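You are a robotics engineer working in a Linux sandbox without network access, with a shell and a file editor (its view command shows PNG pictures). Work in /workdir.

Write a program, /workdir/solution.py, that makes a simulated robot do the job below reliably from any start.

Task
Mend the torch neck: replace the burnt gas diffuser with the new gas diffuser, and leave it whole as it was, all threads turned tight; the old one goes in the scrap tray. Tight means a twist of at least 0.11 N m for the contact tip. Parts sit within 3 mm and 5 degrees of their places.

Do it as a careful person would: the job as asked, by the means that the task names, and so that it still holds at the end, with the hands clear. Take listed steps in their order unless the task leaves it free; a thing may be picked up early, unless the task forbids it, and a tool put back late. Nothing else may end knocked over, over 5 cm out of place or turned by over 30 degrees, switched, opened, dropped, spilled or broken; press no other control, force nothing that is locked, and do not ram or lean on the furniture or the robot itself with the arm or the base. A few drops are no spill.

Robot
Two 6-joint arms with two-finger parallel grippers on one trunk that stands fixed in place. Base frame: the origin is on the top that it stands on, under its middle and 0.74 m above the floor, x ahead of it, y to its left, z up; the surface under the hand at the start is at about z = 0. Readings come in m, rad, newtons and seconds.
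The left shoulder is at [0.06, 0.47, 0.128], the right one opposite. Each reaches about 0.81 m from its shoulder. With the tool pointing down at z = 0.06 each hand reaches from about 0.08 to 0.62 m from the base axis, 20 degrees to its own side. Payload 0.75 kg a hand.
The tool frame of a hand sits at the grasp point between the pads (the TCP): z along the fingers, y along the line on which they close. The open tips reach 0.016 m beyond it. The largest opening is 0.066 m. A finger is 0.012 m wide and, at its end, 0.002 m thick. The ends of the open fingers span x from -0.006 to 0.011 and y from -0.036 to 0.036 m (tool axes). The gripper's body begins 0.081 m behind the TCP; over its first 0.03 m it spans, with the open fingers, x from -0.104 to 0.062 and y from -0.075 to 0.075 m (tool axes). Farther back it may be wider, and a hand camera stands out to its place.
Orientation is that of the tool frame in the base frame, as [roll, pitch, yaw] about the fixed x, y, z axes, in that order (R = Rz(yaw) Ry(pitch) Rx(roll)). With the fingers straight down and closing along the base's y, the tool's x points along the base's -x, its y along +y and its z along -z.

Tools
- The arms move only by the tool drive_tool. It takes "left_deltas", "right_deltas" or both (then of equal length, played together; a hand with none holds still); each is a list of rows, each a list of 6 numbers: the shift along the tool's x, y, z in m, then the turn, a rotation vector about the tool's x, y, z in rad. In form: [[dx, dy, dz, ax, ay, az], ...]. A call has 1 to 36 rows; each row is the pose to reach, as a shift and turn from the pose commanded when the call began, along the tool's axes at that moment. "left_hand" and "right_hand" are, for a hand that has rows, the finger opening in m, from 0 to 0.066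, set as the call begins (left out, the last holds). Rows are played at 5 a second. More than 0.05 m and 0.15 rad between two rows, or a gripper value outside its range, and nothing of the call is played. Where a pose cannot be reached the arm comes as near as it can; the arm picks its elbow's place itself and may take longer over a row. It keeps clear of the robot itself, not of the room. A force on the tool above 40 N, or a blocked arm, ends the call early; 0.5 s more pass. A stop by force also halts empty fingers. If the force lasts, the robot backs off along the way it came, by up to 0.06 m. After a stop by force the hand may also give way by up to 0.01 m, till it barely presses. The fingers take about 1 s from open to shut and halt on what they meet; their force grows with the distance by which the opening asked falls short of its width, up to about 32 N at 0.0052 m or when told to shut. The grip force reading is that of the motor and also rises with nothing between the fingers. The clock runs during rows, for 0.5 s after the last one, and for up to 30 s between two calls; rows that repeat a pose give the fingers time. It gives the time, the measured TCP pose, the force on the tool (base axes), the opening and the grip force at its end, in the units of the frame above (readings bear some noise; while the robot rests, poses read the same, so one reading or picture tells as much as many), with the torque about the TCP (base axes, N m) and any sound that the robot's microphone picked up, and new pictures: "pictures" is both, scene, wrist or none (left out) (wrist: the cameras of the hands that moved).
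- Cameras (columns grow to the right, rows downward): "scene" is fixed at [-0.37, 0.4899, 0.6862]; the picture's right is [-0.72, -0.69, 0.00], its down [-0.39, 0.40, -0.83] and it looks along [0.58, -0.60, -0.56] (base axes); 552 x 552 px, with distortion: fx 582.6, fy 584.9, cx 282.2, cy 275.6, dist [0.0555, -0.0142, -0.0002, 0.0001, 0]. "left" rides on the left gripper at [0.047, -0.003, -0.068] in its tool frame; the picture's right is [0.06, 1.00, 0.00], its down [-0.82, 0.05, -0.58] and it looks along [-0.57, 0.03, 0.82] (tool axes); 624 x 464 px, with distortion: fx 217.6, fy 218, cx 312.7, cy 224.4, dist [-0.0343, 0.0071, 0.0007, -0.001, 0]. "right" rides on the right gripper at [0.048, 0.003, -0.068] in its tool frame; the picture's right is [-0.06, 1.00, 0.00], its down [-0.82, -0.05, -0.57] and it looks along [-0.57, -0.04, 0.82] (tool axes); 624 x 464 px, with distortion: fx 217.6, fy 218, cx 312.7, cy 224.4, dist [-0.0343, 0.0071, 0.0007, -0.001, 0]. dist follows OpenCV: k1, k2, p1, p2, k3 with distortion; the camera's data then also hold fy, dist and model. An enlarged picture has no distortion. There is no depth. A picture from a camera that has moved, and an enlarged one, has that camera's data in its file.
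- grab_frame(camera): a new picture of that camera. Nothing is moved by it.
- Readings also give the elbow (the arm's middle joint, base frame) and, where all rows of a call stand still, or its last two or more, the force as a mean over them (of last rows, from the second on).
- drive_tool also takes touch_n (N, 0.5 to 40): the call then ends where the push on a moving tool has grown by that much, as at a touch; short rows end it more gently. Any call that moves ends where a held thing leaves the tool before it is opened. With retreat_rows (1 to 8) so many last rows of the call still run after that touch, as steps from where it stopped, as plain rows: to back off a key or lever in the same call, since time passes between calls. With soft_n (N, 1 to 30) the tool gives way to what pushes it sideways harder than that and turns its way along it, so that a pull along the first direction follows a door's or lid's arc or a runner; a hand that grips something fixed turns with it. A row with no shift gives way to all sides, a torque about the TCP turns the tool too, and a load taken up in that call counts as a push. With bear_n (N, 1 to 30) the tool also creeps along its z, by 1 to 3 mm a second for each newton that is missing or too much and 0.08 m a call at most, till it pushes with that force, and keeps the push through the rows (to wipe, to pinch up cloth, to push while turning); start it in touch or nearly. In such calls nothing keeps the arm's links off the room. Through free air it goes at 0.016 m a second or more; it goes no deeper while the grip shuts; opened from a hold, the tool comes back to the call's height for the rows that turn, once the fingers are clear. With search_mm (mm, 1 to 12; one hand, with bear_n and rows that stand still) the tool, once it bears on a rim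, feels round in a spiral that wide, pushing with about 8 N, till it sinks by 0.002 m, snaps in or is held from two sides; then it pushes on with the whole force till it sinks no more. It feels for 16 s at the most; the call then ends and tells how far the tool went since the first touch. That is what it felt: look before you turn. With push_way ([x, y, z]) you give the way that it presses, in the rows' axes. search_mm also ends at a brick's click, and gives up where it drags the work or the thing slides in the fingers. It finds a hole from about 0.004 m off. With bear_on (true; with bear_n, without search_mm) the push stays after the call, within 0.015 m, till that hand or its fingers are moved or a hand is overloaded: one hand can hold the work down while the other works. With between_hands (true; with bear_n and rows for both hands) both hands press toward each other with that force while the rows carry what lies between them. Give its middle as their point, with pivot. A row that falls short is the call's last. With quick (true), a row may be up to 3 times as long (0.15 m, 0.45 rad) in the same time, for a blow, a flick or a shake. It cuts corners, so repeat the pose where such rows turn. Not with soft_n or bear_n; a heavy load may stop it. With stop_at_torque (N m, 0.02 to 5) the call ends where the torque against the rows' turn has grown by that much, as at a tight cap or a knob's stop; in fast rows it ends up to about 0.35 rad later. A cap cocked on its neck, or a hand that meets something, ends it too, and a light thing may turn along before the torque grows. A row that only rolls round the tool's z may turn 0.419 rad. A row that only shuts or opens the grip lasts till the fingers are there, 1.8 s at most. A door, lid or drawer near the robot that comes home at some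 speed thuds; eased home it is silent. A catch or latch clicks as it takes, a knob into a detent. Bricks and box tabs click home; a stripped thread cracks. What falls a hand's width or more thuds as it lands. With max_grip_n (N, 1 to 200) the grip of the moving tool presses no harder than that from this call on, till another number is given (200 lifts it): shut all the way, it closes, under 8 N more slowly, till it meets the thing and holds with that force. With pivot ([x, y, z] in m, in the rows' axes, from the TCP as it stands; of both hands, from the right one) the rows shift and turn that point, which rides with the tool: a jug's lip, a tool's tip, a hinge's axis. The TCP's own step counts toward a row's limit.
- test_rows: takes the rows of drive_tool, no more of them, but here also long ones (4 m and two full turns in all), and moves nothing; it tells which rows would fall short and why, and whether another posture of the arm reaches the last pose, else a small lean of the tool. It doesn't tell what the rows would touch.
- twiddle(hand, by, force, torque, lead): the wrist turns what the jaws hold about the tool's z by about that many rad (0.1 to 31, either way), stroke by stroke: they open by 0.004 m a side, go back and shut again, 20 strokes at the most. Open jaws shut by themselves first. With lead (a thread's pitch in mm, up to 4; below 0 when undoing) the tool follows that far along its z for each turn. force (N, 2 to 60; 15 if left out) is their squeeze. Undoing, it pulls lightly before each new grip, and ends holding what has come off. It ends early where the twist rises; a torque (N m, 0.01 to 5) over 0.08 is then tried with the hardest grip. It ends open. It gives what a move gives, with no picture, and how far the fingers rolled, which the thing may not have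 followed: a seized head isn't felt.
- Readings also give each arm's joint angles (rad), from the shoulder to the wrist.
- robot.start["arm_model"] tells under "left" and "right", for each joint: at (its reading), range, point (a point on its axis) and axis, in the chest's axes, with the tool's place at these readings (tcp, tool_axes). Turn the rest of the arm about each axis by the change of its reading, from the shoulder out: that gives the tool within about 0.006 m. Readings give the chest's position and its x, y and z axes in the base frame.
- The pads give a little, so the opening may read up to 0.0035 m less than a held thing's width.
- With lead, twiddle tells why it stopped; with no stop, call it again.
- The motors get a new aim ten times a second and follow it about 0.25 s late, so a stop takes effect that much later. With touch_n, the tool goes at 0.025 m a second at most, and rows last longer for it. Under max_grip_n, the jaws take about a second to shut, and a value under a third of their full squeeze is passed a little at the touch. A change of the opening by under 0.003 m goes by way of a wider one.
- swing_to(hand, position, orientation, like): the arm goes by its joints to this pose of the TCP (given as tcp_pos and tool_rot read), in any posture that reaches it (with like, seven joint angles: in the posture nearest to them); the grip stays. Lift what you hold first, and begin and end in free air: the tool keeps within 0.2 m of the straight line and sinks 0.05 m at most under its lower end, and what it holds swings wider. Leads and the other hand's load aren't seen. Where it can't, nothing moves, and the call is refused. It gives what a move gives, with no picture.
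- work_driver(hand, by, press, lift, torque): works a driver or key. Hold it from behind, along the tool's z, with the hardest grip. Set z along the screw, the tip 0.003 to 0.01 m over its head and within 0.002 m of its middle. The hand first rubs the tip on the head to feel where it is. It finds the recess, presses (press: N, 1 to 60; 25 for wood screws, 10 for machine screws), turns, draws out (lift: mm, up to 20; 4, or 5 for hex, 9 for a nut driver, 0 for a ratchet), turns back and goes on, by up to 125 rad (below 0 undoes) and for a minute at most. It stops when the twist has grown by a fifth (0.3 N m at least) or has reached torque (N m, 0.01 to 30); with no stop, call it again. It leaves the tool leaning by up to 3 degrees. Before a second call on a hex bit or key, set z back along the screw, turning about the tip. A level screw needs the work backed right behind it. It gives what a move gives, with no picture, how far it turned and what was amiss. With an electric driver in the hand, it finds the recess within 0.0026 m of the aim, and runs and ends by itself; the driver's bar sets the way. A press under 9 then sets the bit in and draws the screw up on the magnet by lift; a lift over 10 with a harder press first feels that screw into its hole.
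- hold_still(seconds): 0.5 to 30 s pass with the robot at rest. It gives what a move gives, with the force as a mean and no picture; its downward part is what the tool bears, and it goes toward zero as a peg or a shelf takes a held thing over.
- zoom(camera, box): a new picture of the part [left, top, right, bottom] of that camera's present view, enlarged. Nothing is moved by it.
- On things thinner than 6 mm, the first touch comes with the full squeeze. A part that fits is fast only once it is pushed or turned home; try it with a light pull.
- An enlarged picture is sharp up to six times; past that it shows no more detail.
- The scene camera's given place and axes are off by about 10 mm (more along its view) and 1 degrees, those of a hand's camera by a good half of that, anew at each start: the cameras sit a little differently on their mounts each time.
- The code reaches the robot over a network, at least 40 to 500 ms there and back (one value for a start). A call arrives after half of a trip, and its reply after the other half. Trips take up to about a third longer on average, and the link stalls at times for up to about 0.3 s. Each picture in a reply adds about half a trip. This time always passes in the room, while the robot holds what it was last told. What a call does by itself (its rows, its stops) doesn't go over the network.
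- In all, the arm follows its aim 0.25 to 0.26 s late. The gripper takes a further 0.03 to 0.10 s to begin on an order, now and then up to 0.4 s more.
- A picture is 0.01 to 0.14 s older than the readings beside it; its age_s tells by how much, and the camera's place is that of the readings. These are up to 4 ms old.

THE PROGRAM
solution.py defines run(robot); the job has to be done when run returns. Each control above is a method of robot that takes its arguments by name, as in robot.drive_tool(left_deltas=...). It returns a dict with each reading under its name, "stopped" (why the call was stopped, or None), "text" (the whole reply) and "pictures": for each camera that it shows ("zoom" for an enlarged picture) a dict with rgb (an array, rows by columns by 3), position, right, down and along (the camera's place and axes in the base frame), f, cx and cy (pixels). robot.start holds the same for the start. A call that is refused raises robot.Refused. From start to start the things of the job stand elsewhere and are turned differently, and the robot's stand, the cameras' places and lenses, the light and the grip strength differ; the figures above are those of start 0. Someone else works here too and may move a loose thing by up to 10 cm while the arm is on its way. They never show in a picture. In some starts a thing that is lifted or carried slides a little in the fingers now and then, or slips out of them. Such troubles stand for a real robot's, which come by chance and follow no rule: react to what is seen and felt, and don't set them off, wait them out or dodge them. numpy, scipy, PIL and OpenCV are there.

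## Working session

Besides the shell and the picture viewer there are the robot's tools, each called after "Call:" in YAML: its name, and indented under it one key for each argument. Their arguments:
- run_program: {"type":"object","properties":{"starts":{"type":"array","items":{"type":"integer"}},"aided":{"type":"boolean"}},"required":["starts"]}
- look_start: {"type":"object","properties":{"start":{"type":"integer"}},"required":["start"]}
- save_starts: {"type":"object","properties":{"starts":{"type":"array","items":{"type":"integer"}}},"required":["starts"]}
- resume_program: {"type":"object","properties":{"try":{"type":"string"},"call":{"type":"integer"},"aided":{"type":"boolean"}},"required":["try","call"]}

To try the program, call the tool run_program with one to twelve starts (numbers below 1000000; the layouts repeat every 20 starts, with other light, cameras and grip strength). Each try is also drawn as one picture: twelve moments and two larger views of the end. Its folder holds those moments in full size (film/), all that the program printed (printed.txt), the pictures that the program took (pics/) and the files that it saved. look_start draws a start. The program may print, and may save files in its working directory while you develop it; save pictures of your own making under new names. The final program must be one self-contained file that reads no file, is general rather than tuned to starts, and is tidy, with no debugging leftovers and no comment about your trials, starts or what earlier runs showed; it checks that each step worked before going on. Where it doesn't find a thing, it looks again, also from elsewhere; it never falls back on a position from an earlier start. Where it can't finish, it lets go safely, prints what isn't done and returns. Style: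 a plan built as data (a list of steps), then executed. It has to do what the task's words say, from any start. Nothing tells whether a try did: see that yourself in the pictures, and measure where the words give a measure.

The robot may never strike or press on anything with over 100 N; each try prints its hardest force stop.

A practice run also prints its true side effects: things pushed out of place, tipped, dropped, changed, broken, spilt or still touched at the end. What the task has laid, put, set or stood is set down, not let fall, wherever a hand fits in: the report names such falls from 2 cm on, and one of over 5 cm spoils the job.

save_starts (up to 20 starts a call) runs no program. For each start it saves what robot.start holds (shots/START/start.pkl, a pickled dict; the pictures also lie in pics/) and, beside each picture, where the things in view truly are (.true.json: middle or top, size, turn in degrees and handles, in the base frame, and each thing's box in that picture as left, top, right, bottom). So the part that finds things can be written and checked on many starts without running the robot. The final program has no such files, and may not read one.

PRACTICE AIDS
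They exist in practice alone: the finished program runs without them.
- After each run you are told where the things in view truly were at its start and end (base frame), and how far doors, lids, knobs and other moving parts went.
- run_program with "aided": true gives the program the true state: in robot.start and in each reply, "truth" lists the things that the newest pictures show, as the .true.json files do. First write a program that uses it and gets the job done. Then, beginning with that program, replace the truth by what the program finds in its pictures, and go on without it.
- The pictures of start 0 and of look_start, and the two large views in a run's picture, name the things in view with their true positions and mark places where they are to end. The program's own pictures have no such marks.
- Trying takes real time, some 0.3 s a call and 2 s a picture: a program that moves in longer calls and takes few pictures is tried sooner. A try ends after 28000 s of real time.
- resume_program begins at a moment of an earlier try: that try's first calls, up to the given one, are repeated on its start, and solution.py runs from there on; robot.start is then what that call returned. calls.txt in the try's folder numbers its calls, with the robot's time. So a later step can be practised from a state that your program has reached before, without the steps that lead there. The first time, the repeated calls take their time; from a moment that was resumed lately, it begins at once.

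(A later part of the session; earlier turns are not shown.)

```bash
cd /workdir; cat src/i_skills.py; cat src/g_world.py
```

```text
# ---------------------------------------------------------------- skills

ENTRY = 0.174       # height of a part's foot where the tight fit on the torch begins
PITCH = 0.00125     # of the tip's thread
DOWN = spin(Y, np.pi)
UPRIGHT_HOLD = DOWN @ shift(-0.028 * Z) @ spin(Z, np.pi / 6)    # the tip on the wrist's roll axis, gripped narrowest


def above(pose, height):
    return shift(Z * height) @ pose


class Job:
    def __init__(self, robot):
        self.arms = [Arm(robot, side) for side in ('left', 'right')]
        self.world = World(self.arms)
        self.eyes = Eyes(robot, self.world)
        self.tip_arm = None

    # ---- moving about

    def travel(self, arm, pose, without=None):
        arm.follow(list(self.world.route(arm, arm.joints_for(pose), without)))
        self.check_hold(arm)
        if arm.stopped:
            raise Trouble(f'the {arm.side} arm was stopped on its way: {arm.stopped}')

    def rest(self, *arms):
        for arm in arms:
            pose = shift([0.23, 0.41 * arm.sign, 0.14]) @ spin(Z, -0.33 * arm.sign) @ DOWN
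            if norm(arm.pose[:3, 3] - pose[:3, 3]) > 0.04:
                self.travel(arm, pose)

    def other(self, arm):
        return self.arms[arm is self.arms[0]]

    def holder(self, part):
        return next((arm for arm in self.arms if arm.held is part), None)

    def check_hold(self, arm):
        part = arm.held
        if part and arm.width < 2 * part.radius - 0.005:
            arm.held = None
            raise Trouble(f'the {part.name} has slipped out of the fingers')

    # ---- finding things

    def survey(self):
        views = []
        for x in (0.26, 0.08):
            for arm in self.arms:
                arm.line(shift([x, 0.14 * arm.sign, 0.335]) @ DOWN, step=0.03)
            for arm in self.arms:
                if arm.mount is arm.given_mount:
                    self.eyes.calibrate(arm)
                views.append(self.eyes.look(arm))
        self.eyes.map_table(views)
        new = self.world.parts['new diffuser']
        for arm, view in zip(self.arms, views[2:]):
            arm.correct(view.pose @ inverse(arm.pose @ arm.mount))
            if new.pose is None:
                self.eyes.spot(arm, new, view)
        self.rest(*self.arms)

    def search(self, part):
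        """Looks for a part from one look-out after another."""
        for x, y in ((0.26, 0.14), (0.1, 0.14), (0.26, 0.03), (0.14, 0.27), (0.36, 0.25)):
            for arm in sorted(self.arms, key=lambda arm: arm.held is not None):
                self.rest(self.other(arm))
                self.travel(arm, shift([x, y * arm.sign, 0.32]) @ DOWN)
                if self.eyes.spot(arm, part):
                    return
        raise Trouble(f'the {part.name} is not to be found')

    # ---- choosing grasps and places

    def best_grasp(self, arm, part, target=None, pose=None):
        """The mark, the tool's pose and the hold for picking a part up, if it then has to go to a target."""
        holds = np.array([hold(part, tilt) for tilt in TILTS])
        tools, marks = stances(self.world, arm, part, part.pose if pose is None else pose, holds)
        if target is not None:
            marks = np.minimum(marks, stances(self.world, arm, part, target, holds)[1].max(1, keepdims=True)) + 0.1 * marks
        marks = marks * np.interp(np.degrees(TILTS), [-60, -15, 0, 25, 45, 60], [0.3, 0.6, 0.8, 1, 1, 0.8])[:, None]
        best = np.unravel_index(marks.argmax(), marks.shape)
        return marks[best], tools[best], holds[best[0]]

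    def free_place(self, part, arms):
        """A bare place on the table, out of the way, that suits these arms."""
        places = np.array([(x, y, 0) for x in np.arange(0.06, 0.42, 0.03) for y in np.arange(-0.3, 0.31, 0.03)])
        room = union(self.world.things(part))(places + 0.02 * Z)
        keep = (room > 0.045) & self.eyes.bare(self.eyes.overview, places, 0.03)
        best = (0, None)
        for place, gap in zip(places[keep], room[keep]):
            mark = np.interp(gap, [0, 0.1], [0.3, 1]) * np.interp(abs(place[1]), [0, 0.18, 0.3], [0.8, 1, 0.9])
            for arm in arms:
                if mark > best[0]:
                    ways = [arm.in_hand] if arm.held is part else [hold(part, tilt) for tilt in np.radians([25, 35, 45])]
                    mark *= max(stances(self.world, arm, part, shift(place), np.array(ways))[1].max(), 0)
            best = max(best, (mark, shift(place)), key=lambda entry: entry[0])
        if best[1] is None:
            raise Trouble(f'no room to stand the {part.name}')
        return best[1]

    def heading(self, arm, pose):
        """The best turn about its own axis for the held part at that pose."""
        marks = stances(self.world, arm, arm.held, pose, arm.in_hand[None])[1][0]
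        if marks.max() <= 0:
            raise Trouble(f'the {arm.side} arm cannot get the {arm.held.name} there')
        return spin(Z, HEADINGS[marks.argmax()])

    # ---- picking up and setting down

    def close_on(self, arm, part, in_hand):
        arm.fingers(0.0)
        if abs(arm.width - 2 * part.radius + 0.001) > 0.0035:
            arm.fingers(part.opening)
            arm.line(above(arm.pose, part.rise))
            raise Trouble(f'the fingers did not close on the {part.name}')
        arm.held, arm.in_hand, part.pose = part, in_hand, None

    def pick(self, arm, part, target=None):
        """Takes a part from the table or off the torch."""
        self.rest(self.other(arm))
        mark, tool, in_hand = self.best_grasp(arm, part, target)
        if mark <= 0:
            raise Trouble(f'the {arm.side} arm cannot get at the {part.name}')
        grasp = inverse(part.pose) @ tool
        arm.fingers(part.opening)
        self.travel(arm, above(tool, part.rise))
        for height, doubt in ((0.012, Eyes.FAR), (0.0, Eyes.NEAR)):
            if part.mounted:
                self.eyes.fix(arm, doubt)
            elif not self.eyes.sight(arm, part, part.pose, doubt):
                part.pose = None
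                self.eyes.spot(arm, part)
                arm.line(above(tool, part.rise + 0.01))
                raise Trouble(f'the {part.name} is not where it was')
            arm.settle(above(part.pose @ grasp, (arm.pose - part.pose @ grasp)[2, 3]), PAD, across=0.002, height=0.005, angle=0.03)
            arm.line(above(part.pose @ grasp, height))
        arm.settle(part.pose @ grasp, PAD, across=0.0012, angle=0.02)
        tool, mounted = part.pose @ grasp, part.mounted
        self.close_on(arm, part, inverse(arm.pose) @ part.pose)
        part.mounted = False
        arm.line(above(tool, part.rise), step=0.005)
        self.check_hold(arm)
        self.eyes.check_grip(arm)

    def release(self, arm, pose):
        part = arm.held
        arm.relax()
        arm.fingers(part.opening)
        arm.held, part.pose = None, pose

    def set_down(self, arm, place):
        """Stands the held part on the table or in the tray."""
        part = arm.held
        place = place @ self.heading(arm, place)
        self.travel(arm, above(place @ inverse(arm.in_hand), 0.04))
        self.eyes.check_grip(arm)
        tool = place @ inverse(arm.in_hand)
        arm.line(above(tool, 0.018))
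        if arm.lower(above(tool, -0.02), arm.in_hand[:3, 3], push=0.002) < 0.001:
            arm.line(above(tool, 0.04))
            raise Trouble(f'there is nothing under the {part.name}')
        self.check_hold(arm)
        arm.correct(shift(Z * (place - arm.pose @ arm.in_hand)[2, 3]))
        self.release(arm, shift((arm.pose @ arm.in_hand - place)[:3, 3]) @ place)
        arm.line(above(arm.pose, 0.015))
        stands = self.eyes.sight(arm, part, part.pose, Eyes.NEAR)
        arm.line(above(arm.pose, part.rise - 0.015))
        if not stands:
            part.pose = None
            raise Trouble(f'the {part.name} does not stand')

    def tray_floor(self):
        return above(self.world.places['tray'], 0.004)

    def put_in_tray(self, arm):
        for height in (0.13, 0.06):
            place = self.tray_floor() @ self.heading(arm, self.tray_floor())
            self.travel(arm, above(place @ inverse(arm.in_hand), height))
            if not (self.eyes.sight_tray(arm, False) or self.eyes.sight_tray(arm, True)):
                raise Trouble('the scrap tray is not where it was')
        self.set_down(arm, self.tray_floor())

    # ---- putting parts on the torch

    def insert(self, arm, heading, depth):
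        """Lowers the held part on the torch until its foot is at that height."""
        part, eyes = arm.held, self.eyes
        at = lambda height: self.world.torch @ shift(Z * height) @ heading @ inverse(arm.in_hand)
        self.travel(arm, at(part.mouth + 0.025))
        eyes.check_grip(arm)
        eyes.fix(arm, Eyes.FAR)
        arm.settle(at(part.mouth + 0.02), arm.in_hand[:3, 3], across=0.0012, height=0.006)
        for attempt in range(6):
            arm.line(at(ENTRY + 0.008), step=0.005)
            eyes.check_grip(arm)
            eyes.fix(arm, Eyes.NEAR, ENTRY)
            arm.lower(at(depth - 0.004), arm.in_hand[:3, 3])
            self.check_hold(arm)
            eyes.check_grip(arm)
            eyes.fix(arm, Eyes.NEAR, depth + 0.005)
            foot = (inverse(self.world.torch) @ arm.pose @ arm.in_hand)[:3, 3]
            print('   foot', foot * 1e3) #dbg
            if foot[2] < depth + 0.0015:
                return
        arm.line(at(part.mouth + 0.025))
        raise Trouble(f'the {part.name} does not go on')

    def put_on(self, arm):
        part, seat = arm.held, self.world.seat(arm.held)
        self.insert(arm, self.heading(arm, seat), part.seat)
        self.release(arm, seat)
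        part.mounted = True
        arm.line(above(arm.pose, part.rise))

    # ---- the thread

    def stroke_range(self, arm):
        """A mark for the best wrist stroke round the tip, the tool's pose where it begins, and its angle."""
        tip = self.world.parts['tip']
        tools = tip.pose @ spin(Z, np.arange(6) * np.pi / 3) @ inverse(UPRIGHT_HOLD)
        options = []
        for tool, stroke in ((tool, k * np.pi / 3) for tool in tools for k in (1, 2, 3, 4)):
            sweep = arm.joints_for(above(tool, 0.03)) + np.outer(np.linspace(0, stroke, 16), np.eye(6)[5])
            ease = min(arm.chain.ease(sweep).min(), 10 * self.world.room(arm, sweep, tip.opening, tip).min())
            options.append((min(ease, 0.15) * stroke + 0.2 * ease, tool, stroke))
        return max(options, key=lambda option: option[0])

    def roll(self, arm, angle, rise=0.0, pace=0.3, **options):
        """Turns the wrist; a positive angle screws in."""
        shares = np.linspace(0, 1, int(abs(angle) / pace) + 2)[1:]
        for first in range(0, len(shares), 35):
            done = shares[first - 1] if first else 0
            rows = [shift(-Z * rise * share) @ spin(Z, angle * share) for share in shares[first:first + 35] - done]
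            arm.drive(rows, **options)
            if arm.stopped:
                return

    def reach_round_tip(self, arm, undo):
        """Brings the open fingers round the tip's flats. Gives the tool's pose there and the stroke."""
        tip = self.world.parts['tip']
        self.rest(self.other(arm))
        arm.fingers(tip.opening)
        _, tool, stroke = self.stroke_range(arm)
        self.travel(arm, above(tool @ spin(Z, stroke / 2), 0.04))
        self.eyes.fix(arm, Eyes.FAR)
        self.eyes.measure_tip(arm)
        _, tool, stroke = self.stroke_range(arm)
        tool = tool @ spin(Z, stroke * undo)
        for height in (0.035, 0.012):
            arm.line(above(tool, height))
            self.eyes.fix(arm, Eyes.NEAR)
        return tool, stroke

    def grip_flats(self, arm, tool):
        tip = self.world.parts['tip']
        arm.line(tool)
        arm.settle(tool, across=0.0008, height=0.0025)
        arm.fingers(0.0)
        if not 0.0105 < arm.width < 0.017:
            arm.fingers(tip.opening)
            arm.line(above(tool, tip.rise))
            raise Trouble('the fingers did not close on the tip')

    def unscrew(self):
        """Turns the tip out, stroke by stroke, until it follows a light pull."""
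        arm, tip = self.tip_arm, self.world.parts['tip']
        tool, stroke = self.reach_round_tip(arm, undo=True)
        rise = PITCH * stroke / (2 * np.pi)
        for _ in range(int(8 * PITCH / rise)):
            self.grip_flats(arm, tool)
            self.roll(arm, -stroke, rise + 0.001)
            before = arm.pose
            arm.line(above(before, 0.007), free=False)
            print('   pulled', (arm.pose - before)[:3, 3] * 1e3, arm.width, arm.moment) #dbg
            if (arm.pose - before)[2, 3] > 0.0012 and arm.width > 0.01:
                arm.held, arm.in_hand, tip.pose, tip.mounted = tip, UPRIGHT_HOLD, None, False
                arm.line(above(arm.pose, 0.03), step=0.005)
                self.check_hold(arm)
                self.eyes.check_grip(arm)
                return
            arm.relax()
            arm.fingers(tip.opening)
            self.roll(arm, stroke)
            tool, tip.pose = above(tool, rise), above(tip.pose, rise)
        arm.line(above(tool, tip.rise))
        raise Trouble('the tip does not come out')


# ---------------------------------------------------------------- what stands where, and room to move

class Part:
    """A part of the torch neck. Lengths are in m, heights on the part count from its foot."""

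    def __init__(self, name, shape, colour, radius, length, grip, seat, mouth, mounted=True):
        self.name, self.shape, self.colour, self.radius, self.length = name, shape, colour, radius, length
        self.grip = grip        # height at which it is gripped
        self.seat = seat        # height of its foot when it is on the torch
        self.mouth = mouth      # height of its foot when it is just free of the torch
        self.mounted = mounted
        self.pose = None        # None while it is in a hand or lost

    @property
    def opening(self):
        return 2 * self.radius + 0.018

    @property
    def rise(self):
        """How far a hand goes straight up to be clear, with the part or of it."""
        return max(self.mouth - self.seat + 0.02, 0.045)


def hand_balls(width):
    """Balls (middle in the tool frame, radius) that cover the hand and the room it needs."""
    balls = []
    for back, count in ((0.002, 2), (0.01, 2), (0.022, 2), (0.038, 2), (0.056, 3), (0.076, 3)):
        thick, half = min(0.001 + 0.25 * back, 0.013), 0.005 + 0.28 * back
        for x in 0.004 - 0.06 * back + np.linspace(-1, 1, count) * (half - 0.8 * thick):
            balls += [(x, side * (width / 2 + thick), FINGER_END - back, thick + 0.002 + 0.06 * back) for side in (1, -1)]
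    balls += [(x, y, -0.092, 0.028) for x in (-0.008, 0.008) for y in np.linspace(-0.063, 0.063, 5)]
    balls += [(0, 0, z, 0.045) for z in (-0.13, -0.17, -0.21)]
    balls += [(0.055, 0, -0.082, 0.022), (-0.05, 0, -0.13, 0.03), (-0.088, 0.01, -0.124, 0.038), (-0.088, -0.01, -0.124, 0.038)]
    return np.array(balls)


def arm_balls(arm, q, width, load=True):
    """Middles and radii of the balls that cover an arm in postures q."""
    _, fore, tool = arm.links(q)
    hand = hand_balls(width)
    if load and arm.held:
        part = arm.held
        spine = apply(arm.in_hand, np.outer(np.linspace(0.2, 0.8, 4) * part.length, Z))
        hand = np.vstack([hand, np.c_[spine, np.full(4, part.radius + 0.003)]])
    limb = np.c_[np.outer(np.linspace(0, 0.26, 6), Z), np.full(6, 0.055)]
    middles = [balls[:, :3] @ np.swapaxes(pose[..., :3, :3], -1, -2) + pose[..., None, :3, 3]
               for pose, balls in ((tool, hand), (fore, limb))]
    return np.concatenate(middles, -2), np.r_[hand[:, 3], limb[:, 3]]


def leaflet_solid(points):
    x, y, z = np.moveaxis(points, -1, 0)
    return np.max([np.abs(x) - 0.21, 0.485 * z - 0.874 * (y + 0.096), 0.17 * z + 0.985 * (y - 0.096), z - 0.265], axis=0) - 0.006


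def tray_solid(points):
    outer = box(shift(Z * 0.015), [0.067, 0.052, 0.015])(points)
    return np.maximum(outer, -box(shift(Z * 0.1), [0.052, 0.037, 0.097])(points))


class World:
    TRUNK = union([drum(np.eye(4), 0.052, 0.045), rod([0, 0, 0.05], [-0.01, 0, 0.07], 0.04),
                   rod([0, 0, 0.05], [-0.16, 0, 0.6], 0.03)])
    TORCH = union([box(shift([0, 0.055, 0.004]), [0.04, 0.06, 0.009]), rod([0, 0, 0.1], [0, 0.08, 0.02], 0.014),
                   box(shift([0, 0.05, 0.047]) @ spin(X, np.pi / 4), [0.025, 0.024, 0.024]),
                   rod([0, 0, 0.1], [0, 0, 0.12], 0.0135), rod([0, 0, 0.13], [0, 0, 0.165], 0.0105)])
    FURNITURE = {'tray': (TRAY, tray_solid), 'leaflet': (LEAFLET, leaflet_solid),
                 'block': (BLOCK, box(shift(Z * 0.01), [0.048, 0.028, 0.01]))}

    def __init__(self, arms):
        self.arms, self.torch, self.places = arms, None, {}
        self.parts = {part.name: part for part in (
            Part('shroud', shroud_shape(), 'brown', 0.0134, 0.078, 0.038, 0.132, 0.208),
            Part('tip', tip_shape(), 'brown', 0.007, 0.042, 0.018, 0.166, 0.174),
            Part('burnt diffuser', diffuser_shape(SOOT), 'brown', 0.01, 0.024, 0.014, 0.15, 0.174),
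            Part('new diffuser', diffuser_shape(GREY), 'white', 0.01, 0.024, 0.014, 0.15, 0.174, mounted=False))}

    def seat(self, part):
        return self.torch @ shift(Z * part.seat)

    def torch_shape(self, without=None):
        shape = stand_shape() + neck_shape()
        if self.parts['shroud'].mounted:
            return shape if without is self.parts['shroud'] else shape + self.parts['shroud'].shape.at(shift(Z * 0.132))
        for part in self.parts.values():
            if part.mounted and part is not without:
                shape += part.shape.at(inverse(self.torch) @ part.pose)
        return shape + stud_shape()

    def things(self, without=None):
        """The solids on the table."""
        solids = [World.TRUNK, placed(self.torch, World.TORCH)]
        solids += [placed(pose, self.FURNITURE[name][1]) for name, pose in self.places.items()]
        return solids + [drum(part.pose, part.radius, part.length) for part in self.parts.values()
                         if part.pose is not None and part is not without]

    def obstacles(self, arm, without=None):
        """Everything that this arm has to keep clear of."""
        solids = self.things(without) + [lambda points: np.minimum(points[..., 2], 0.6 - np.abs(points[..., 1]))]
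        for other in self.arms:
            if other is not arm:
                upper, fore, tool = other.links(other.q)
                wrist, palm = apply(tool, -0.2 * Z), apply(tool, -0.1 * Z)
                solids += [rod(upper[:3, 3] * [1, 1, 0], upper[:3, 3], 0.115), rod(fore[:3, 3], wrist, 0.05),
                           rod(palm, apply(tool, -0.13 * Z), 0.115), rod(palm, apply(tool, 0.02 * Z), 0.05)]
        return union(solids + [rod(arm.chain.shoulder * [1, 1, -1], arm.chain.shoulder * [1, 1, 0], 0.115)])

    def room(self, arm, q, width, without=None):
        """The least gap between the arm in postures q and anything else."""
        middles, radii = arm_balls(arm, q, width)
        return (self.obstacles(arm, without)(middles) - radii).min(-1)

    def route(self, arm, goal, without=None):
        """Postures that lead from the present one to the goal, well clear of everything."""
        random, start = np.random.default_rng(0), arm.q
        ends = np.array([start, goal])
        end_room = self.room(arm, ends, arm.width, without)
        routes = [ends]
        for _ in range(300):
            share = np.sort(random.uniform(-0.2, 1.2, random.integers(1, 3))).clip(0, 1)
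            vias = arm.chain.tool(start + np.outer(share, goal - start))
            inward = unit((arm.chain.shoulder - vias[:, :3, 3]) * [1, 1, 0])
            vias[:, :3, 3] += random.uniform(0.2, 1) * (inward * random.uniform(0, 0.25, (len(share), 1))
                                                        + Z * random.uniform(0, 0.3, (len(share), 1))
                                                        + random.normal(0, 0.04, (len(share), 3)))
            routes.append(np.vstack([start, np.clip(arm.chain.solve(vias), arm.chain.LOW, arm.chain.HIGH), goal]))
        weights = np.array([0.45, 0.45, 0.35, 0.12, 0.2, 0.08])
        best = (-np.inf, None)
        for corners in sorted(routes, key=lambda c: norm(np.diff(c, axis=0) * weights, axis=1).sum()):
            path = np.vstack([np.linspace(a, b, int(norm((b - a) * weights) / 0.015) + 2)[1:]
                              for a, b in zip(corners, corners[1:])])
            wanted = np.minimum((end_room + 0.2 * norm((path[:, None] - ends) * weights, axis=-1)).min(1), 0.025)
            spare = (self.room(arm, path, arm.width, without) - wanted).min()
            best = max(best, (spare, path), key=lambda entry: entry[0])
            if spare > -0.002:
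                break
        if best[0] < -0.015:
            raise Trouble(f'no clear way for the {arm.side} arm')
        return best[1]


TILTS = np.radians([-60, -45, -30, -15, 0, 15, 25, 35, 45, 60])
HEADINGS = np.radians(np.arange(0, 360, 15))
PAD = np.array([0.004, 0, 0.011])   # the point between the finger ends through which a part's axis runs


def hold(part, tilt):
    """The pose of a part in the tool frame when it is gripped with the tool tilted from its axis."""
    return shift(PAD) @ spin(Y, np.pi + tilt) @ shift(-Z * part.grip)


def stances(world, arm, part, pose, in_hand):
    """For each way of holding a part (rows) and each turn of it about its axis (columns): the tool's
    pose when the part is at `pose`, and a mark for it that is below zero where it will not do."""
    tools = pose @ spin(Z, HEADINGS) @ inverse(in_hand)[:, None]
    q = arm.joints_for(shift(np.outer(np.linspace(0, part.rise, 3), Z))[:, None, None] @ tools)
    ease = arm.chain.ease(q).min(0)
    marks = np.minimum(ease / 0.25, 1)
    usable = ease > 0
    middles, radii = arm_balls(arm, q[:, usable], part.opening, load=False)
    gaps = world.obstacles(arm, part)(middles) - radii
    room = (gaps / np.interp(radii, [0.004, 0.025], [0.004, 0.025])).min((0, 2))
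    marks[usable] = np.minimum(marks[usable], room) * (1 - 0.06 * np.abs(q[0][usable][:, [3, 5]]).sum(1))
    return tools, marks
```

```bash
cd /workdir; cat src/h_eyes.py src/e_parts.py src/f_colour.py
```

```text
# ---------------------------------------------------------------- looking

class Eyes:
    """Keeps the world and the arms' poses up to date from the hand cameras."""
    FAR, NEAR = (0.006, 0.03), (0.002, 0.01)    # how far off (m, rad) an arm may be after a long or a short move

    def __init__(self, robot, world):
        self.robot, self.world = robot, world
        self.lenses = {arm: View(robot.start['pictures'][arm.side]) for arm in world.arms}
        self.overview = []

    def look(self, arm, at=None, radius=0.0):
        """A hand camera's whole view, or a view enlarged on a ball around a point."""
        if at is None:
            view = View(self.robot.grab_frame(camera=arm.side)['pictures'][arm.side])
        else:
            lens = self.lenses[arm]
            lens.pose = arm.pose @ arm.mount
            share = np.clip(lens.f[1] * radius / norm(at - lens.pose[:3, 3]) / lens.size[1], 1 / 12, 1 / 2)
            middle = np.clip(lens.pixels(at), share * lens.size, (1 - share) * lens.size)
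            corners = [int(round(v)) for v in np.r_[middle - share * lens.size, middle + share * lens.size]]
            view = View(self.robot.zoom(camera=arm.side, box=corners)['pictures']['zoom'])
        view.pose = arm.pose @ arm.mount @ inverse(arm.read @ arm.given_mount) @ view.pose
        view.screen = [placed(arm.pose, fingers_solid(arm.width))]
        return view

    def load(self, arm):
        return [placed(arm.pose @ arm.in_hand, arm.held.shape.solid)] if arm.held else []

    def calibrate(self, arm):
        """Finds where the camera sits on the hand, from the finger ends."""
        views, shapes = [], []
        for width in (0.012, 0.05):
            arm.fingers(width)
            arm.mount = arm.given_mount
            view = self.look(arm, apply(arm.pose, [0.004, 0, FINGER_END]), 0.029)
            view.pose, view.screen = inverse(arm.pose) @ view.pose, []
            views.append(view)
            shapes.append(fingers_shape(arm.width))
        fit = Fit(views, shapes, np.eye(4), views[0].pose, [0.006] * 3 + [0.008] * 3)
        note('fingers', arm, fit) #dbg
        if fit.support < 0.5:
            raise Trouble(f'the {arm.side} camera does not show the fingers clearly')
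        arm.mount = inverse(fit.pose) @ arm.given_mount

    def map_table(self, views):
        """Finds the torch and the things that stand about in views from above."""
        world, plate = self.world, PLATE.find(views)
        if plate is None:
            raise Trouble('the torch is not to be seen')
        guesses = [plate @ spin(Z, yaw) @ shift(-0.055 * Y) for yaw in (0, np.pi)]
        spread = [0.013, 0.013, 0.006, 0.03, 0.03, 0.06]
        sightings = [view for view in views if PLATE.shown(view, plate)]
        fits = max(([Fit([view], world.torch_shape(), guess, guess @ shift(0.1 * Z), spread) for view in sightings]
                    for guess in guesses), key=lambda row: sum(fit.support for fit in row))
        for fit in fits: note('torch', None, fit) #dbg
        fits = [fit for fit in fits if fit.support > 0.45]
        if not fits:
            raise Trouble('the torch is not to be made out')
        top = np.mean([apply(fit.pose, 0.17 * Z) for fit in fits], axis=0)
        across = np.mean([fit.pose[:3, 0] for fit in fits], axis=0)
        world.torch = on_table(top[0], top[1], np.arctan2(across[1], across[0]))
        for fit in fits:
            fit.views[0].pose = world.torch @ inverse(fit.pose) @ fit.views[0].pose
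        for part in world.parts.values():
            if part.mounted:
                part.pose = world.seat(part)
        places = {name: panel.find(views) for name, (panel, _) in world.FURNITURE.items()}
        world.places = {name: pose for name, pose in places.items() if pose is not None}
        self.overview = views

    def fix(self, arm, doubt, close=None):
        """Corrects the arm's pose by the torch. Gives the close view, which is centred on that height."""
        world, views = self.world, []
        if doubt == self.FAR:
            views.append(self.look(arm))
        views.append(self.look(arm, apply(world.torch, Z * (close or 0.165)), 0.03 if close else 0.055))
        fit = Fit(views, world.torch_shape(), world.torch, arm.pose, np.repeat(doubt, 3), self.load(arm))
        note('fix', arm, fit) #dbg
        if fit.support < 0.3:
            raise Trouble(f'the {arm.side} camera does not show the torch clearly')
        correction = world.torch @ inverse(fit.pose)
        arm.correct(correction)
        views[-1].pose = correction @ views[-1].pose
        return views[-1]

    def check_grip(self, arm):
        """Measures how the part sits in the fingers, in which it may have slid or swung."""
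        part, pose = arm.held, arm.pose @ arm.in_hand
        view = self.look(arm, apply(pose, Z * part.length / 2), 0.55 * part.length + 0.014)
        pivot = arm.pose @ frame(np.c_[np.cross(Y, arm.in_hand[:3, 2]), Y, arm.in_hand[:3, 2]], PAD)
        pivot[:3, :3] = Rotation.from_matrix(pivot[:3, :3]).as_matrix()
        fit = Fit([view], part.shape, pose, pivot, [0.0015, 0.0004, 0.002 + 0.07 * part.length, 0.012, 0.07, 0.012])
        note('grip', arm, fit) #dbg
        if fit.support < 0.3:
            raise Trouble(f'the {part.name} is not to be seen in the fingers')
        arm.in_hand = inverse(arm.pose) @ fit.pose

    def measure_tip(self, arm):
        """Measures how high the tip stands on the torch and how its flats are turned."""
        tip = self.world.parts['tip']
        view = self.look(arm, apply(tip.pose, Z * 0.02), 0.028)
        fit = Fit([view], tip.shape, tip.pose, tip.pose, [0.0004, 0.0004, 0.002, 0.004, 0.004, 0.25],
                  [self.world.torch_shape(tip).at(self.world.torch).solid])
        note('tip', arm, fit) #dbg
        if fit.support < 0.25:
            raise Trouble('the tip is not to be seen on the torch')
        row = as_row(inverse(tip.pose) @ fit.pose)
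        tip.pose = tip.pose @ from_row(row * [0, 0, 1, 0, 0, 1])

    def spots(self, view, part):
        """Places on the table where a view shows a spot of the part's colour and size."""
        _, _, stats, middles = cv2.connectedComponentsWithStats(view.masks[part.colour].astype('u1'))
        if len(middles) < 2:
            return []
        places = view.on_level(middles[1:], part.radius)
        depth = (places - view.pose[:3, 3]) @ view.pose[:3, 2]
        share = stats[1:, cv2.CC_STAT_AREA] * depth ** 2 / (view.f[0] ** 2 * 2 * part.radius * part.length)
        keep = within_work_area(places) & (share > 0.15) & (share < 4)
        places, share = places[keep], share[keep]
        keep = view.clear(places, self.world.things(part)[2:]) if len(places) else []
        return list(places[keep][np.argsort(np.abs(np.log(share[keep])))][:4])

    def sight(self, arm, part, guess, doubt):
        """Looks closely at a part on the table; tells whether it is there, and notes its pose."""
        middle = apply(guess, Z * part.length / 2)
        view = self.look(arm, middle, 0.5 * part.length + 0.008 + 2.5 * doubt[0])
        fit = Fit([view], part.shape, guess, shift(middle), np.repeat(doubt, 3) * [1, 1, 1, 1, 1, 0],
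                  self.world.things(part)[1:2])
        note('sight ' + part.name, arm, fit) #dbg
        if fit.support < 0.45:
            return False
        found = apply(fit.pose, Z * part.length / 2)
        part.pose = shift((found - middle) * [1, 1, 0]) @ guess
        if norm(found - view.pose[:3, 3]) < 0.2:
            arm.correct(part.pose @ inverse(fit.pose))
        return True

    def spot(self, arm, part, view=None):
        """Looks for a part in all that a hand's camera shows."""
        for place in self.spots(view or self.look(arm), part):
            if self.sight(arm, part, on_table(place[0], place[1]), self.FAR):
                return True
        return False

    def sight_tray(self, arm, anew):
        """Finds the tray in a hand camera's view, near its last place or anew; tells whether it is there."""
        view = self.look(arm)
        guess = TRAY.find([view]) if anew else self.world.places.get('tray')
        if guess is None:
            return False
        fit = Fit([view], tray_shape(), guess, guess, [0.012, 0.012, 0.005, 0.02, 0.02, 0.1], self.load(arm))
        note('tray', arm, fit) #dbg
        if fit.support > 0.55:
            self.world.places['tray'] = on_table(*fit.pose[:2, 3], np.arctan2(fit.pose[1, 0], fit.pose[0, 0]))
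        return fit.support > 0.55

    def bare(self, views, places, radius):
        """Which places the views show as bare table, out to that radius."""
        disc = np.vstack([circle(16) * radius * k / 3 for k in range(4)])
        shares = []
        for view in views:
            pixels = view.pixels(places[:, None] + disc)
            shares.append((view.sample(view.masks['table'], pixels) & view.shows(pixels)).mean(1))
        return np.max(shares, axis=0) > 0.96


# ---------------------------------------------------------------- the things of the job
# The torch's frame lies on the table under its upright end, with y toward its foot plate.
# A part's frame lies at its foot, with z along its axis.

FINGER_END = 0.016
LF=[-0.0225,1.064,0.1515]
G = {'cr': 13.35, 'c0': 116.1, 'c1': 132.0, 'k0': 132.0, 'kr': 10.75, 'k1': 150.0, 'ur': 5.75, 'u1': 173.0, 'ut': 5.3, 'hole': 3.88, 'dr': 9.98, 'dh': 24.0, 'dt': 9.8, 'di': 6.5, 'db': 10.0, 'ta': 65.0, 'tb': 50.0, 'g0': 3.74, 'g1': 15.53, 'cc': 1.0, 'cd': 1.0, 'kc': 1.5, 'uc': 0.6, 'dc': 0.58, 'dd': 0.58, 'sr': 13.48, 'sz': 55.65, 'st': 10.45, 'si': 8.36, 'sh': 78.0, 'sb': 10.6, 'tr': 3.47, 'nr': 6.0, 'h0': 8.0, 'h1': 28.0, 'th': 42.0, 'hr': 7.0, 'px': 40.0, 'py': 59.7, 'pc': 55.0, 'bx': 30.0, 'by': 47.8, 'br': 6.4, 'bz': 9.0, 'xa': 9.0, 'xb': -1.0, 'zb': 16.04, 'ft': 1.6, 'bbx': -6.91, 'bby': 1.92, 'ox': 3.87, 'oy': 9.15, 'gap': -0.17, 'u2': 172.4}


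def stand_shape():
    def edges(eye):
        rows, half, middle = [], np.array([G['px'], G['py'], 0]) * 1e-3, Y * G['pc'] * 1e-3
        for out in (X, -X, Y, -Y):
            centre, run = middle + out * half, 0.95 * np.cross(Z, out) * half
            centre = centre + Z * (0 if (eye - centre) @ out > 0 else 0.0077)
            rows.append(edge_line(centre - run, centre + run, out, BLUE, 14))
        for corner in ((1, 1), (1, -1), (-1, 1), (-1, -1)):
            bolt = middle + np.array([G['bx'] * corner[0], G['by'] * corner[1], G['bz']]) * 1e-3
            rows.append(edge_points(bolt + G['br'] * 1e-3 * circle(10), np.cross(Z, circle(10)), circle(10), (.8, .4, -.4)))
        return np.vstack(rows)
    return Shape(edges, union([box(shift([0, 0.05, 0.047]) @ spin(X, np.pi / 4), [0.025, 0.022, 0.018]),
                               rod([0, 0, 0.1], [0, 0.068, 0.028], 0.013), rod([0, 0, 0.1], [0, 0, 0.12], 0.011)]))


def neck_shape():
    collar = [(0, G['c0'], None, None), (G['cr'] - G['cd'], G['c0'], DARK, None), (G['cr'], G['c0'] + G['cd'], DARK, None),
              (G['cr'], G['c1'] - G['cc'], DARK, None), (G['cr'] - G['cc'], G['c1'], None, None), (0, G['c1'], None, None)]
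    body = [(0, G['k0'], None, None), (G['kr'], G['k0'], YELLOW, None), (G['kr'], G['k1'] - G['kc'], YELLOW, None),
            (G['kr'] - G['kc'], G['k1'], YELLOW, None), (0, G['k1'], None, None)]
    return turned_shape(collar) + turned_shape(body)


def stud_shape():
    return turned_shape([(0, G['k1'] - 5, None, None), (G['ur'], G['k1'] - 5, YELLOW, None), (G['ur'], G['u1'] - G['uc'], YELLOW, None),
                         (G['ur'] - G['uc'], G['u1'], YELLOW, None), (G['hole'] + 0.5, G['u1'], BRIGHT, None),
                         (G['hole'], G['u2'], BRIGHT, BRIGHT), (G['hole'], 165, None, None)])


def diffuser_shape(tint):
    r, i, h, c, d = G['dr'], G['di'], G['dh'], G['dc'], G['dd']
    return turned_shape([(i, d, None, None), (i + d, 0, tint, None), (r - c, 0, tint, None), (r, c, tint, DARK),
                         (r, h - c, tint, DARK), (r - c, h, tint, None), (i + d, h, BRIGHT, None),
                         (i, h - d, BRIGHT, BRIGHT), (i, d, None, None)])


def shroud_shape():
    return turned_shape([(G['sb'], 0, RED, None), (G['sr'], 0, RED, EITHER), (G['sr'], G['g0'], YELLOW, RED),
                         (G['sr'], G['g1'], RED, -RED), (G['sr'], G['sz'], RED, None),
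                         (G['st'], G['sh'], RED, DARK), (G['si'], G['sh'], BRIGHT, BRIGHT), (G['si'], 60, None, None)])


def tip_shape():
    cone = turned_shape([(0, G['h1'], None, None), (G['nr'], G['h1'], EITHER, None), (G['tr'], G['th'], RED, EITHER),
                         (0, G['th'], None, None)], 24)
    stub = turned_shape([(0, 0, RED, None), (3.2, 0, RED, EITHER), (3.2, G['h0'], None, None), (0, G['h0'], None, None)], 12)
    corners, flats = circle(6) * G['hr'] * 1e-3 / np.cos(np.pi / 6), circle(12)[1::2]
    low, high = Z * G['h0'] * 1e-3, Z * G['h1'] * 1e-3

    def edges(eye):
        rows = [np.zeros((0, 12))]
        facing = np.sum(unit(eye - corners - high) * flats, 1)
        for k, (a, b, flat) in enumerate(zip(corners, np.roll(corners, -1, 0), flats)):
            if facing[k] > 0.05:
                rows.append(edge_line(a + low, b + low, -Z, EITHER, 5))
            if facing[k] > 0.05 or eye[2] > high[2]:
                rows.append(edge_line(a + high, b + high, flat + Z, EITHER if facing[k] > 0 else RED, 5))
            if max(facing[k], facing[k - 1]) > 0.05:
                rows.append(edge_line(a + low, a + high, np.cross(Z, a) if min(facing[k], facing[k - 1]) > 0 else a,
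                                      EITHER if min(facing[k], facing[k - 1]) > 0 else RED, 7))
        return np.vstack(rows)

    def solid(points):
        return np.max([(points @ flats.T).max(-1) - G['hr'] * 1e-3, low[2] - points[..., 2], points[..., 2] - high[2]], axis=0)
    return Shape(edges, solid) + cone + stub


def tray_shape():
    half = np.array([G['ta'], G['tb'], 0]) * 1e-3
    runs = {tuple(out): np.cross(Z, out) * (half - 0.02) for out in (X, -X, Y, -Y)}
    rim = np.vstack([edge_line(out * half + 0.03 * Z - run, out * half + 0.03 * Z + run, out, RED, 16)
                     for out, run in runs.items()])
    return Shape(lambda eye: rim, lambda points: np.ones(points.shape[:-1]))


def fingers_shape(width):
    rows = []
    for side in (1, -1):
        at = lambda x, y, z: np.array([x, side * ((width * 1e3 + G['gap']) / 2 + y), z]) * 1e-3
        front, back, outer = at(G['xa'], 0, 16), at(G['xb'], 0, G['zb']), at(G['xa'], G['ft'], 16)
        rows += [edge_line(front, back, -side * Y, DARK, 12), edge_line(front, outer, X + Z, DARK, 3),
                 edge_line(back, at(G['xb'] + G['bbx'], G['bby'], G['zb'] - 20), -side * Y, DARK, 16),
                 edge_line(outer, at(G['xa'] + G['ox'], G['ft'] + G['oy'], -4), side * Y, DARK, 16)]
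    return Shape(lambda eye: np.vstack(rows), lambda points: np.ones(points.shape[:-1]))


# ---------------------------------------------------------------- finding things by their colour

def colour_masks(view):
    """Which pixels have which colour, judged against the green of the table."""
    red, green, blue = np.moveaxis(np.log(cv2.GaussianBlur(view.rgb, (0, 0), 0.6) + 5), -1, 0)
    tones = np.stack([red - green, blue - green, green], -1)
    table = (tones[..., 0] < -0.1) & (tones[..., 1] < -0.05) & (green > 3.3)
    table[int(view.centre[1]):] &= table[:int(view.centre[1])].sum() < 5000
    red, blue, light = np.moveaxis(tones - (np.median(tones[table], 0) if table.any() else (-0.2, -0.2, 4.5)), -1, 0)
    return {'table': (np.abs(red) < 0.15) & (np.abs(blue) < 0.15) & (light > -0.9),
            'blue': (blue > 0.28) & (red < 0.3) & (light > -1.7) & (light < 0.1),
            'red': (red > 0.5) & (blue > -0.12) & (light > -2.2),
            'wood': (red > 0.33) & (red < 0.7) & (blue < 0) & (light > -0.45),
            'white': (red > 0.1) & (red < 0.36) & (blue > -0.02) & (light > 0.2),
            'brown': (red > 0.45) & (blue < -0.12) & (light > -1.9)}


def on_table(x, y, yaw=0.0):
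    return frame(turn(np.multiply.outer(yaw, Z)), np.stack([x, y, 0 * x], -1))


def within_work_area(points):
    return (points[..., 0] > -0.2) & (points[..., 0] < 0.7) & (np.abs(points[..., 1]) < 0.45)


class Panel:
    """A coloured rectangle on a thing that stands on the table."""

    def __init__(self, colour, pose, half, rim):
        steps = np.linspace(-1, 1, 7)
        grid = np.array([(a, b, 0) for a in steps for b in steps])
        border = grid[np.abs(grid).max(1) == 1]
        half, rim = np.append(half, 0), np.array([rim, rim, 0])
        self.colour, self.height, self.size = colour, pose[2, 3], half.max()
        self.inside = apply(pose, np.vstack([grid * (half - 0.4 * rim), border * (half - rim)]))
        self.outside = apply(pose, np.vstack([border * (half + 0.6 * rim), border * (half + 1.5 * rim)]))

    def score(self, views, places):
        poses, total = on_table(*places.T), 0
        for view in views:
            own, table = view.masks[self.colour].astype('f4'), view.masks['table']
            for points, sign in ((self.inside, 1), (self.outside, -0.7)):
                pixels = view.pixels(points @ np.swapaxes(poses[:, :3, :3], 1, 2) + poses[:, None, :3, 3])
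                total = total + sign * (view.sample(own - table, pixels) * view.shows(pixels)).mean(1)
        return total

    def shown(self, view, pose):
        return self.score([view], np.array([[pose[0, 3], pose[1, 3], np.arctan2(pose[1, 0], pose[0, 0])]]))[0] > 0

    def find(self, views):
        """The thing's pose, or None."""
        random, seeds = np.random.default_rng(0), [np.zeros((0, 3))]
        for view in views:
            pixels = np.argwhere(view.masks[self.colour])[:, ::-1].astype(float)
            if len(pixels):
                points = view.on_level(random.choice(pixels, 3000), self.height)
                seeds.append(points[within_work_area(points)][:1600 // len(views)])
        places = np.vstack(seeds)
        if not len(places):
            return None
        places[:, 2] = random.uniform(-np.pi, np.pi, len(places))
        for step in range(10):
            best = places[np.argsort(-self.score(views, places))[:max(40 - 5 * step, 5)]]
            spread = np.array([self.size, self.size, 1.3]) * 0.3 * 0.7 ** step
            places = np.vstack([best, random.choice(best, 400) + random.normal(size=(400, 3)) * spread])
        place = best.mean(0) if np.ptp(best, axis=0).max() < 0.05 else best[0]
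        seen = max(self.score([view], place[None])[0] for view in views)
        return on_table(*place) if seen > 0.75 else None


PLATE = Panel('blue', shift([0, 0, 0.008]), (0.04, 0.06), 0.012)
TRAY = Panel('red', shift([0, 0, 0.025]), (0.065, 0.05), 0.012)
BLOCK = Panel('wood', shift([0, 0, 0.02]), (0.045, 0.025), 0.01)
LEAFLET = Panel('white', shift([0, LF[0], 0.133]) @ spin(X, LF[1]), (0.21, LF[2]), 0.02)
```

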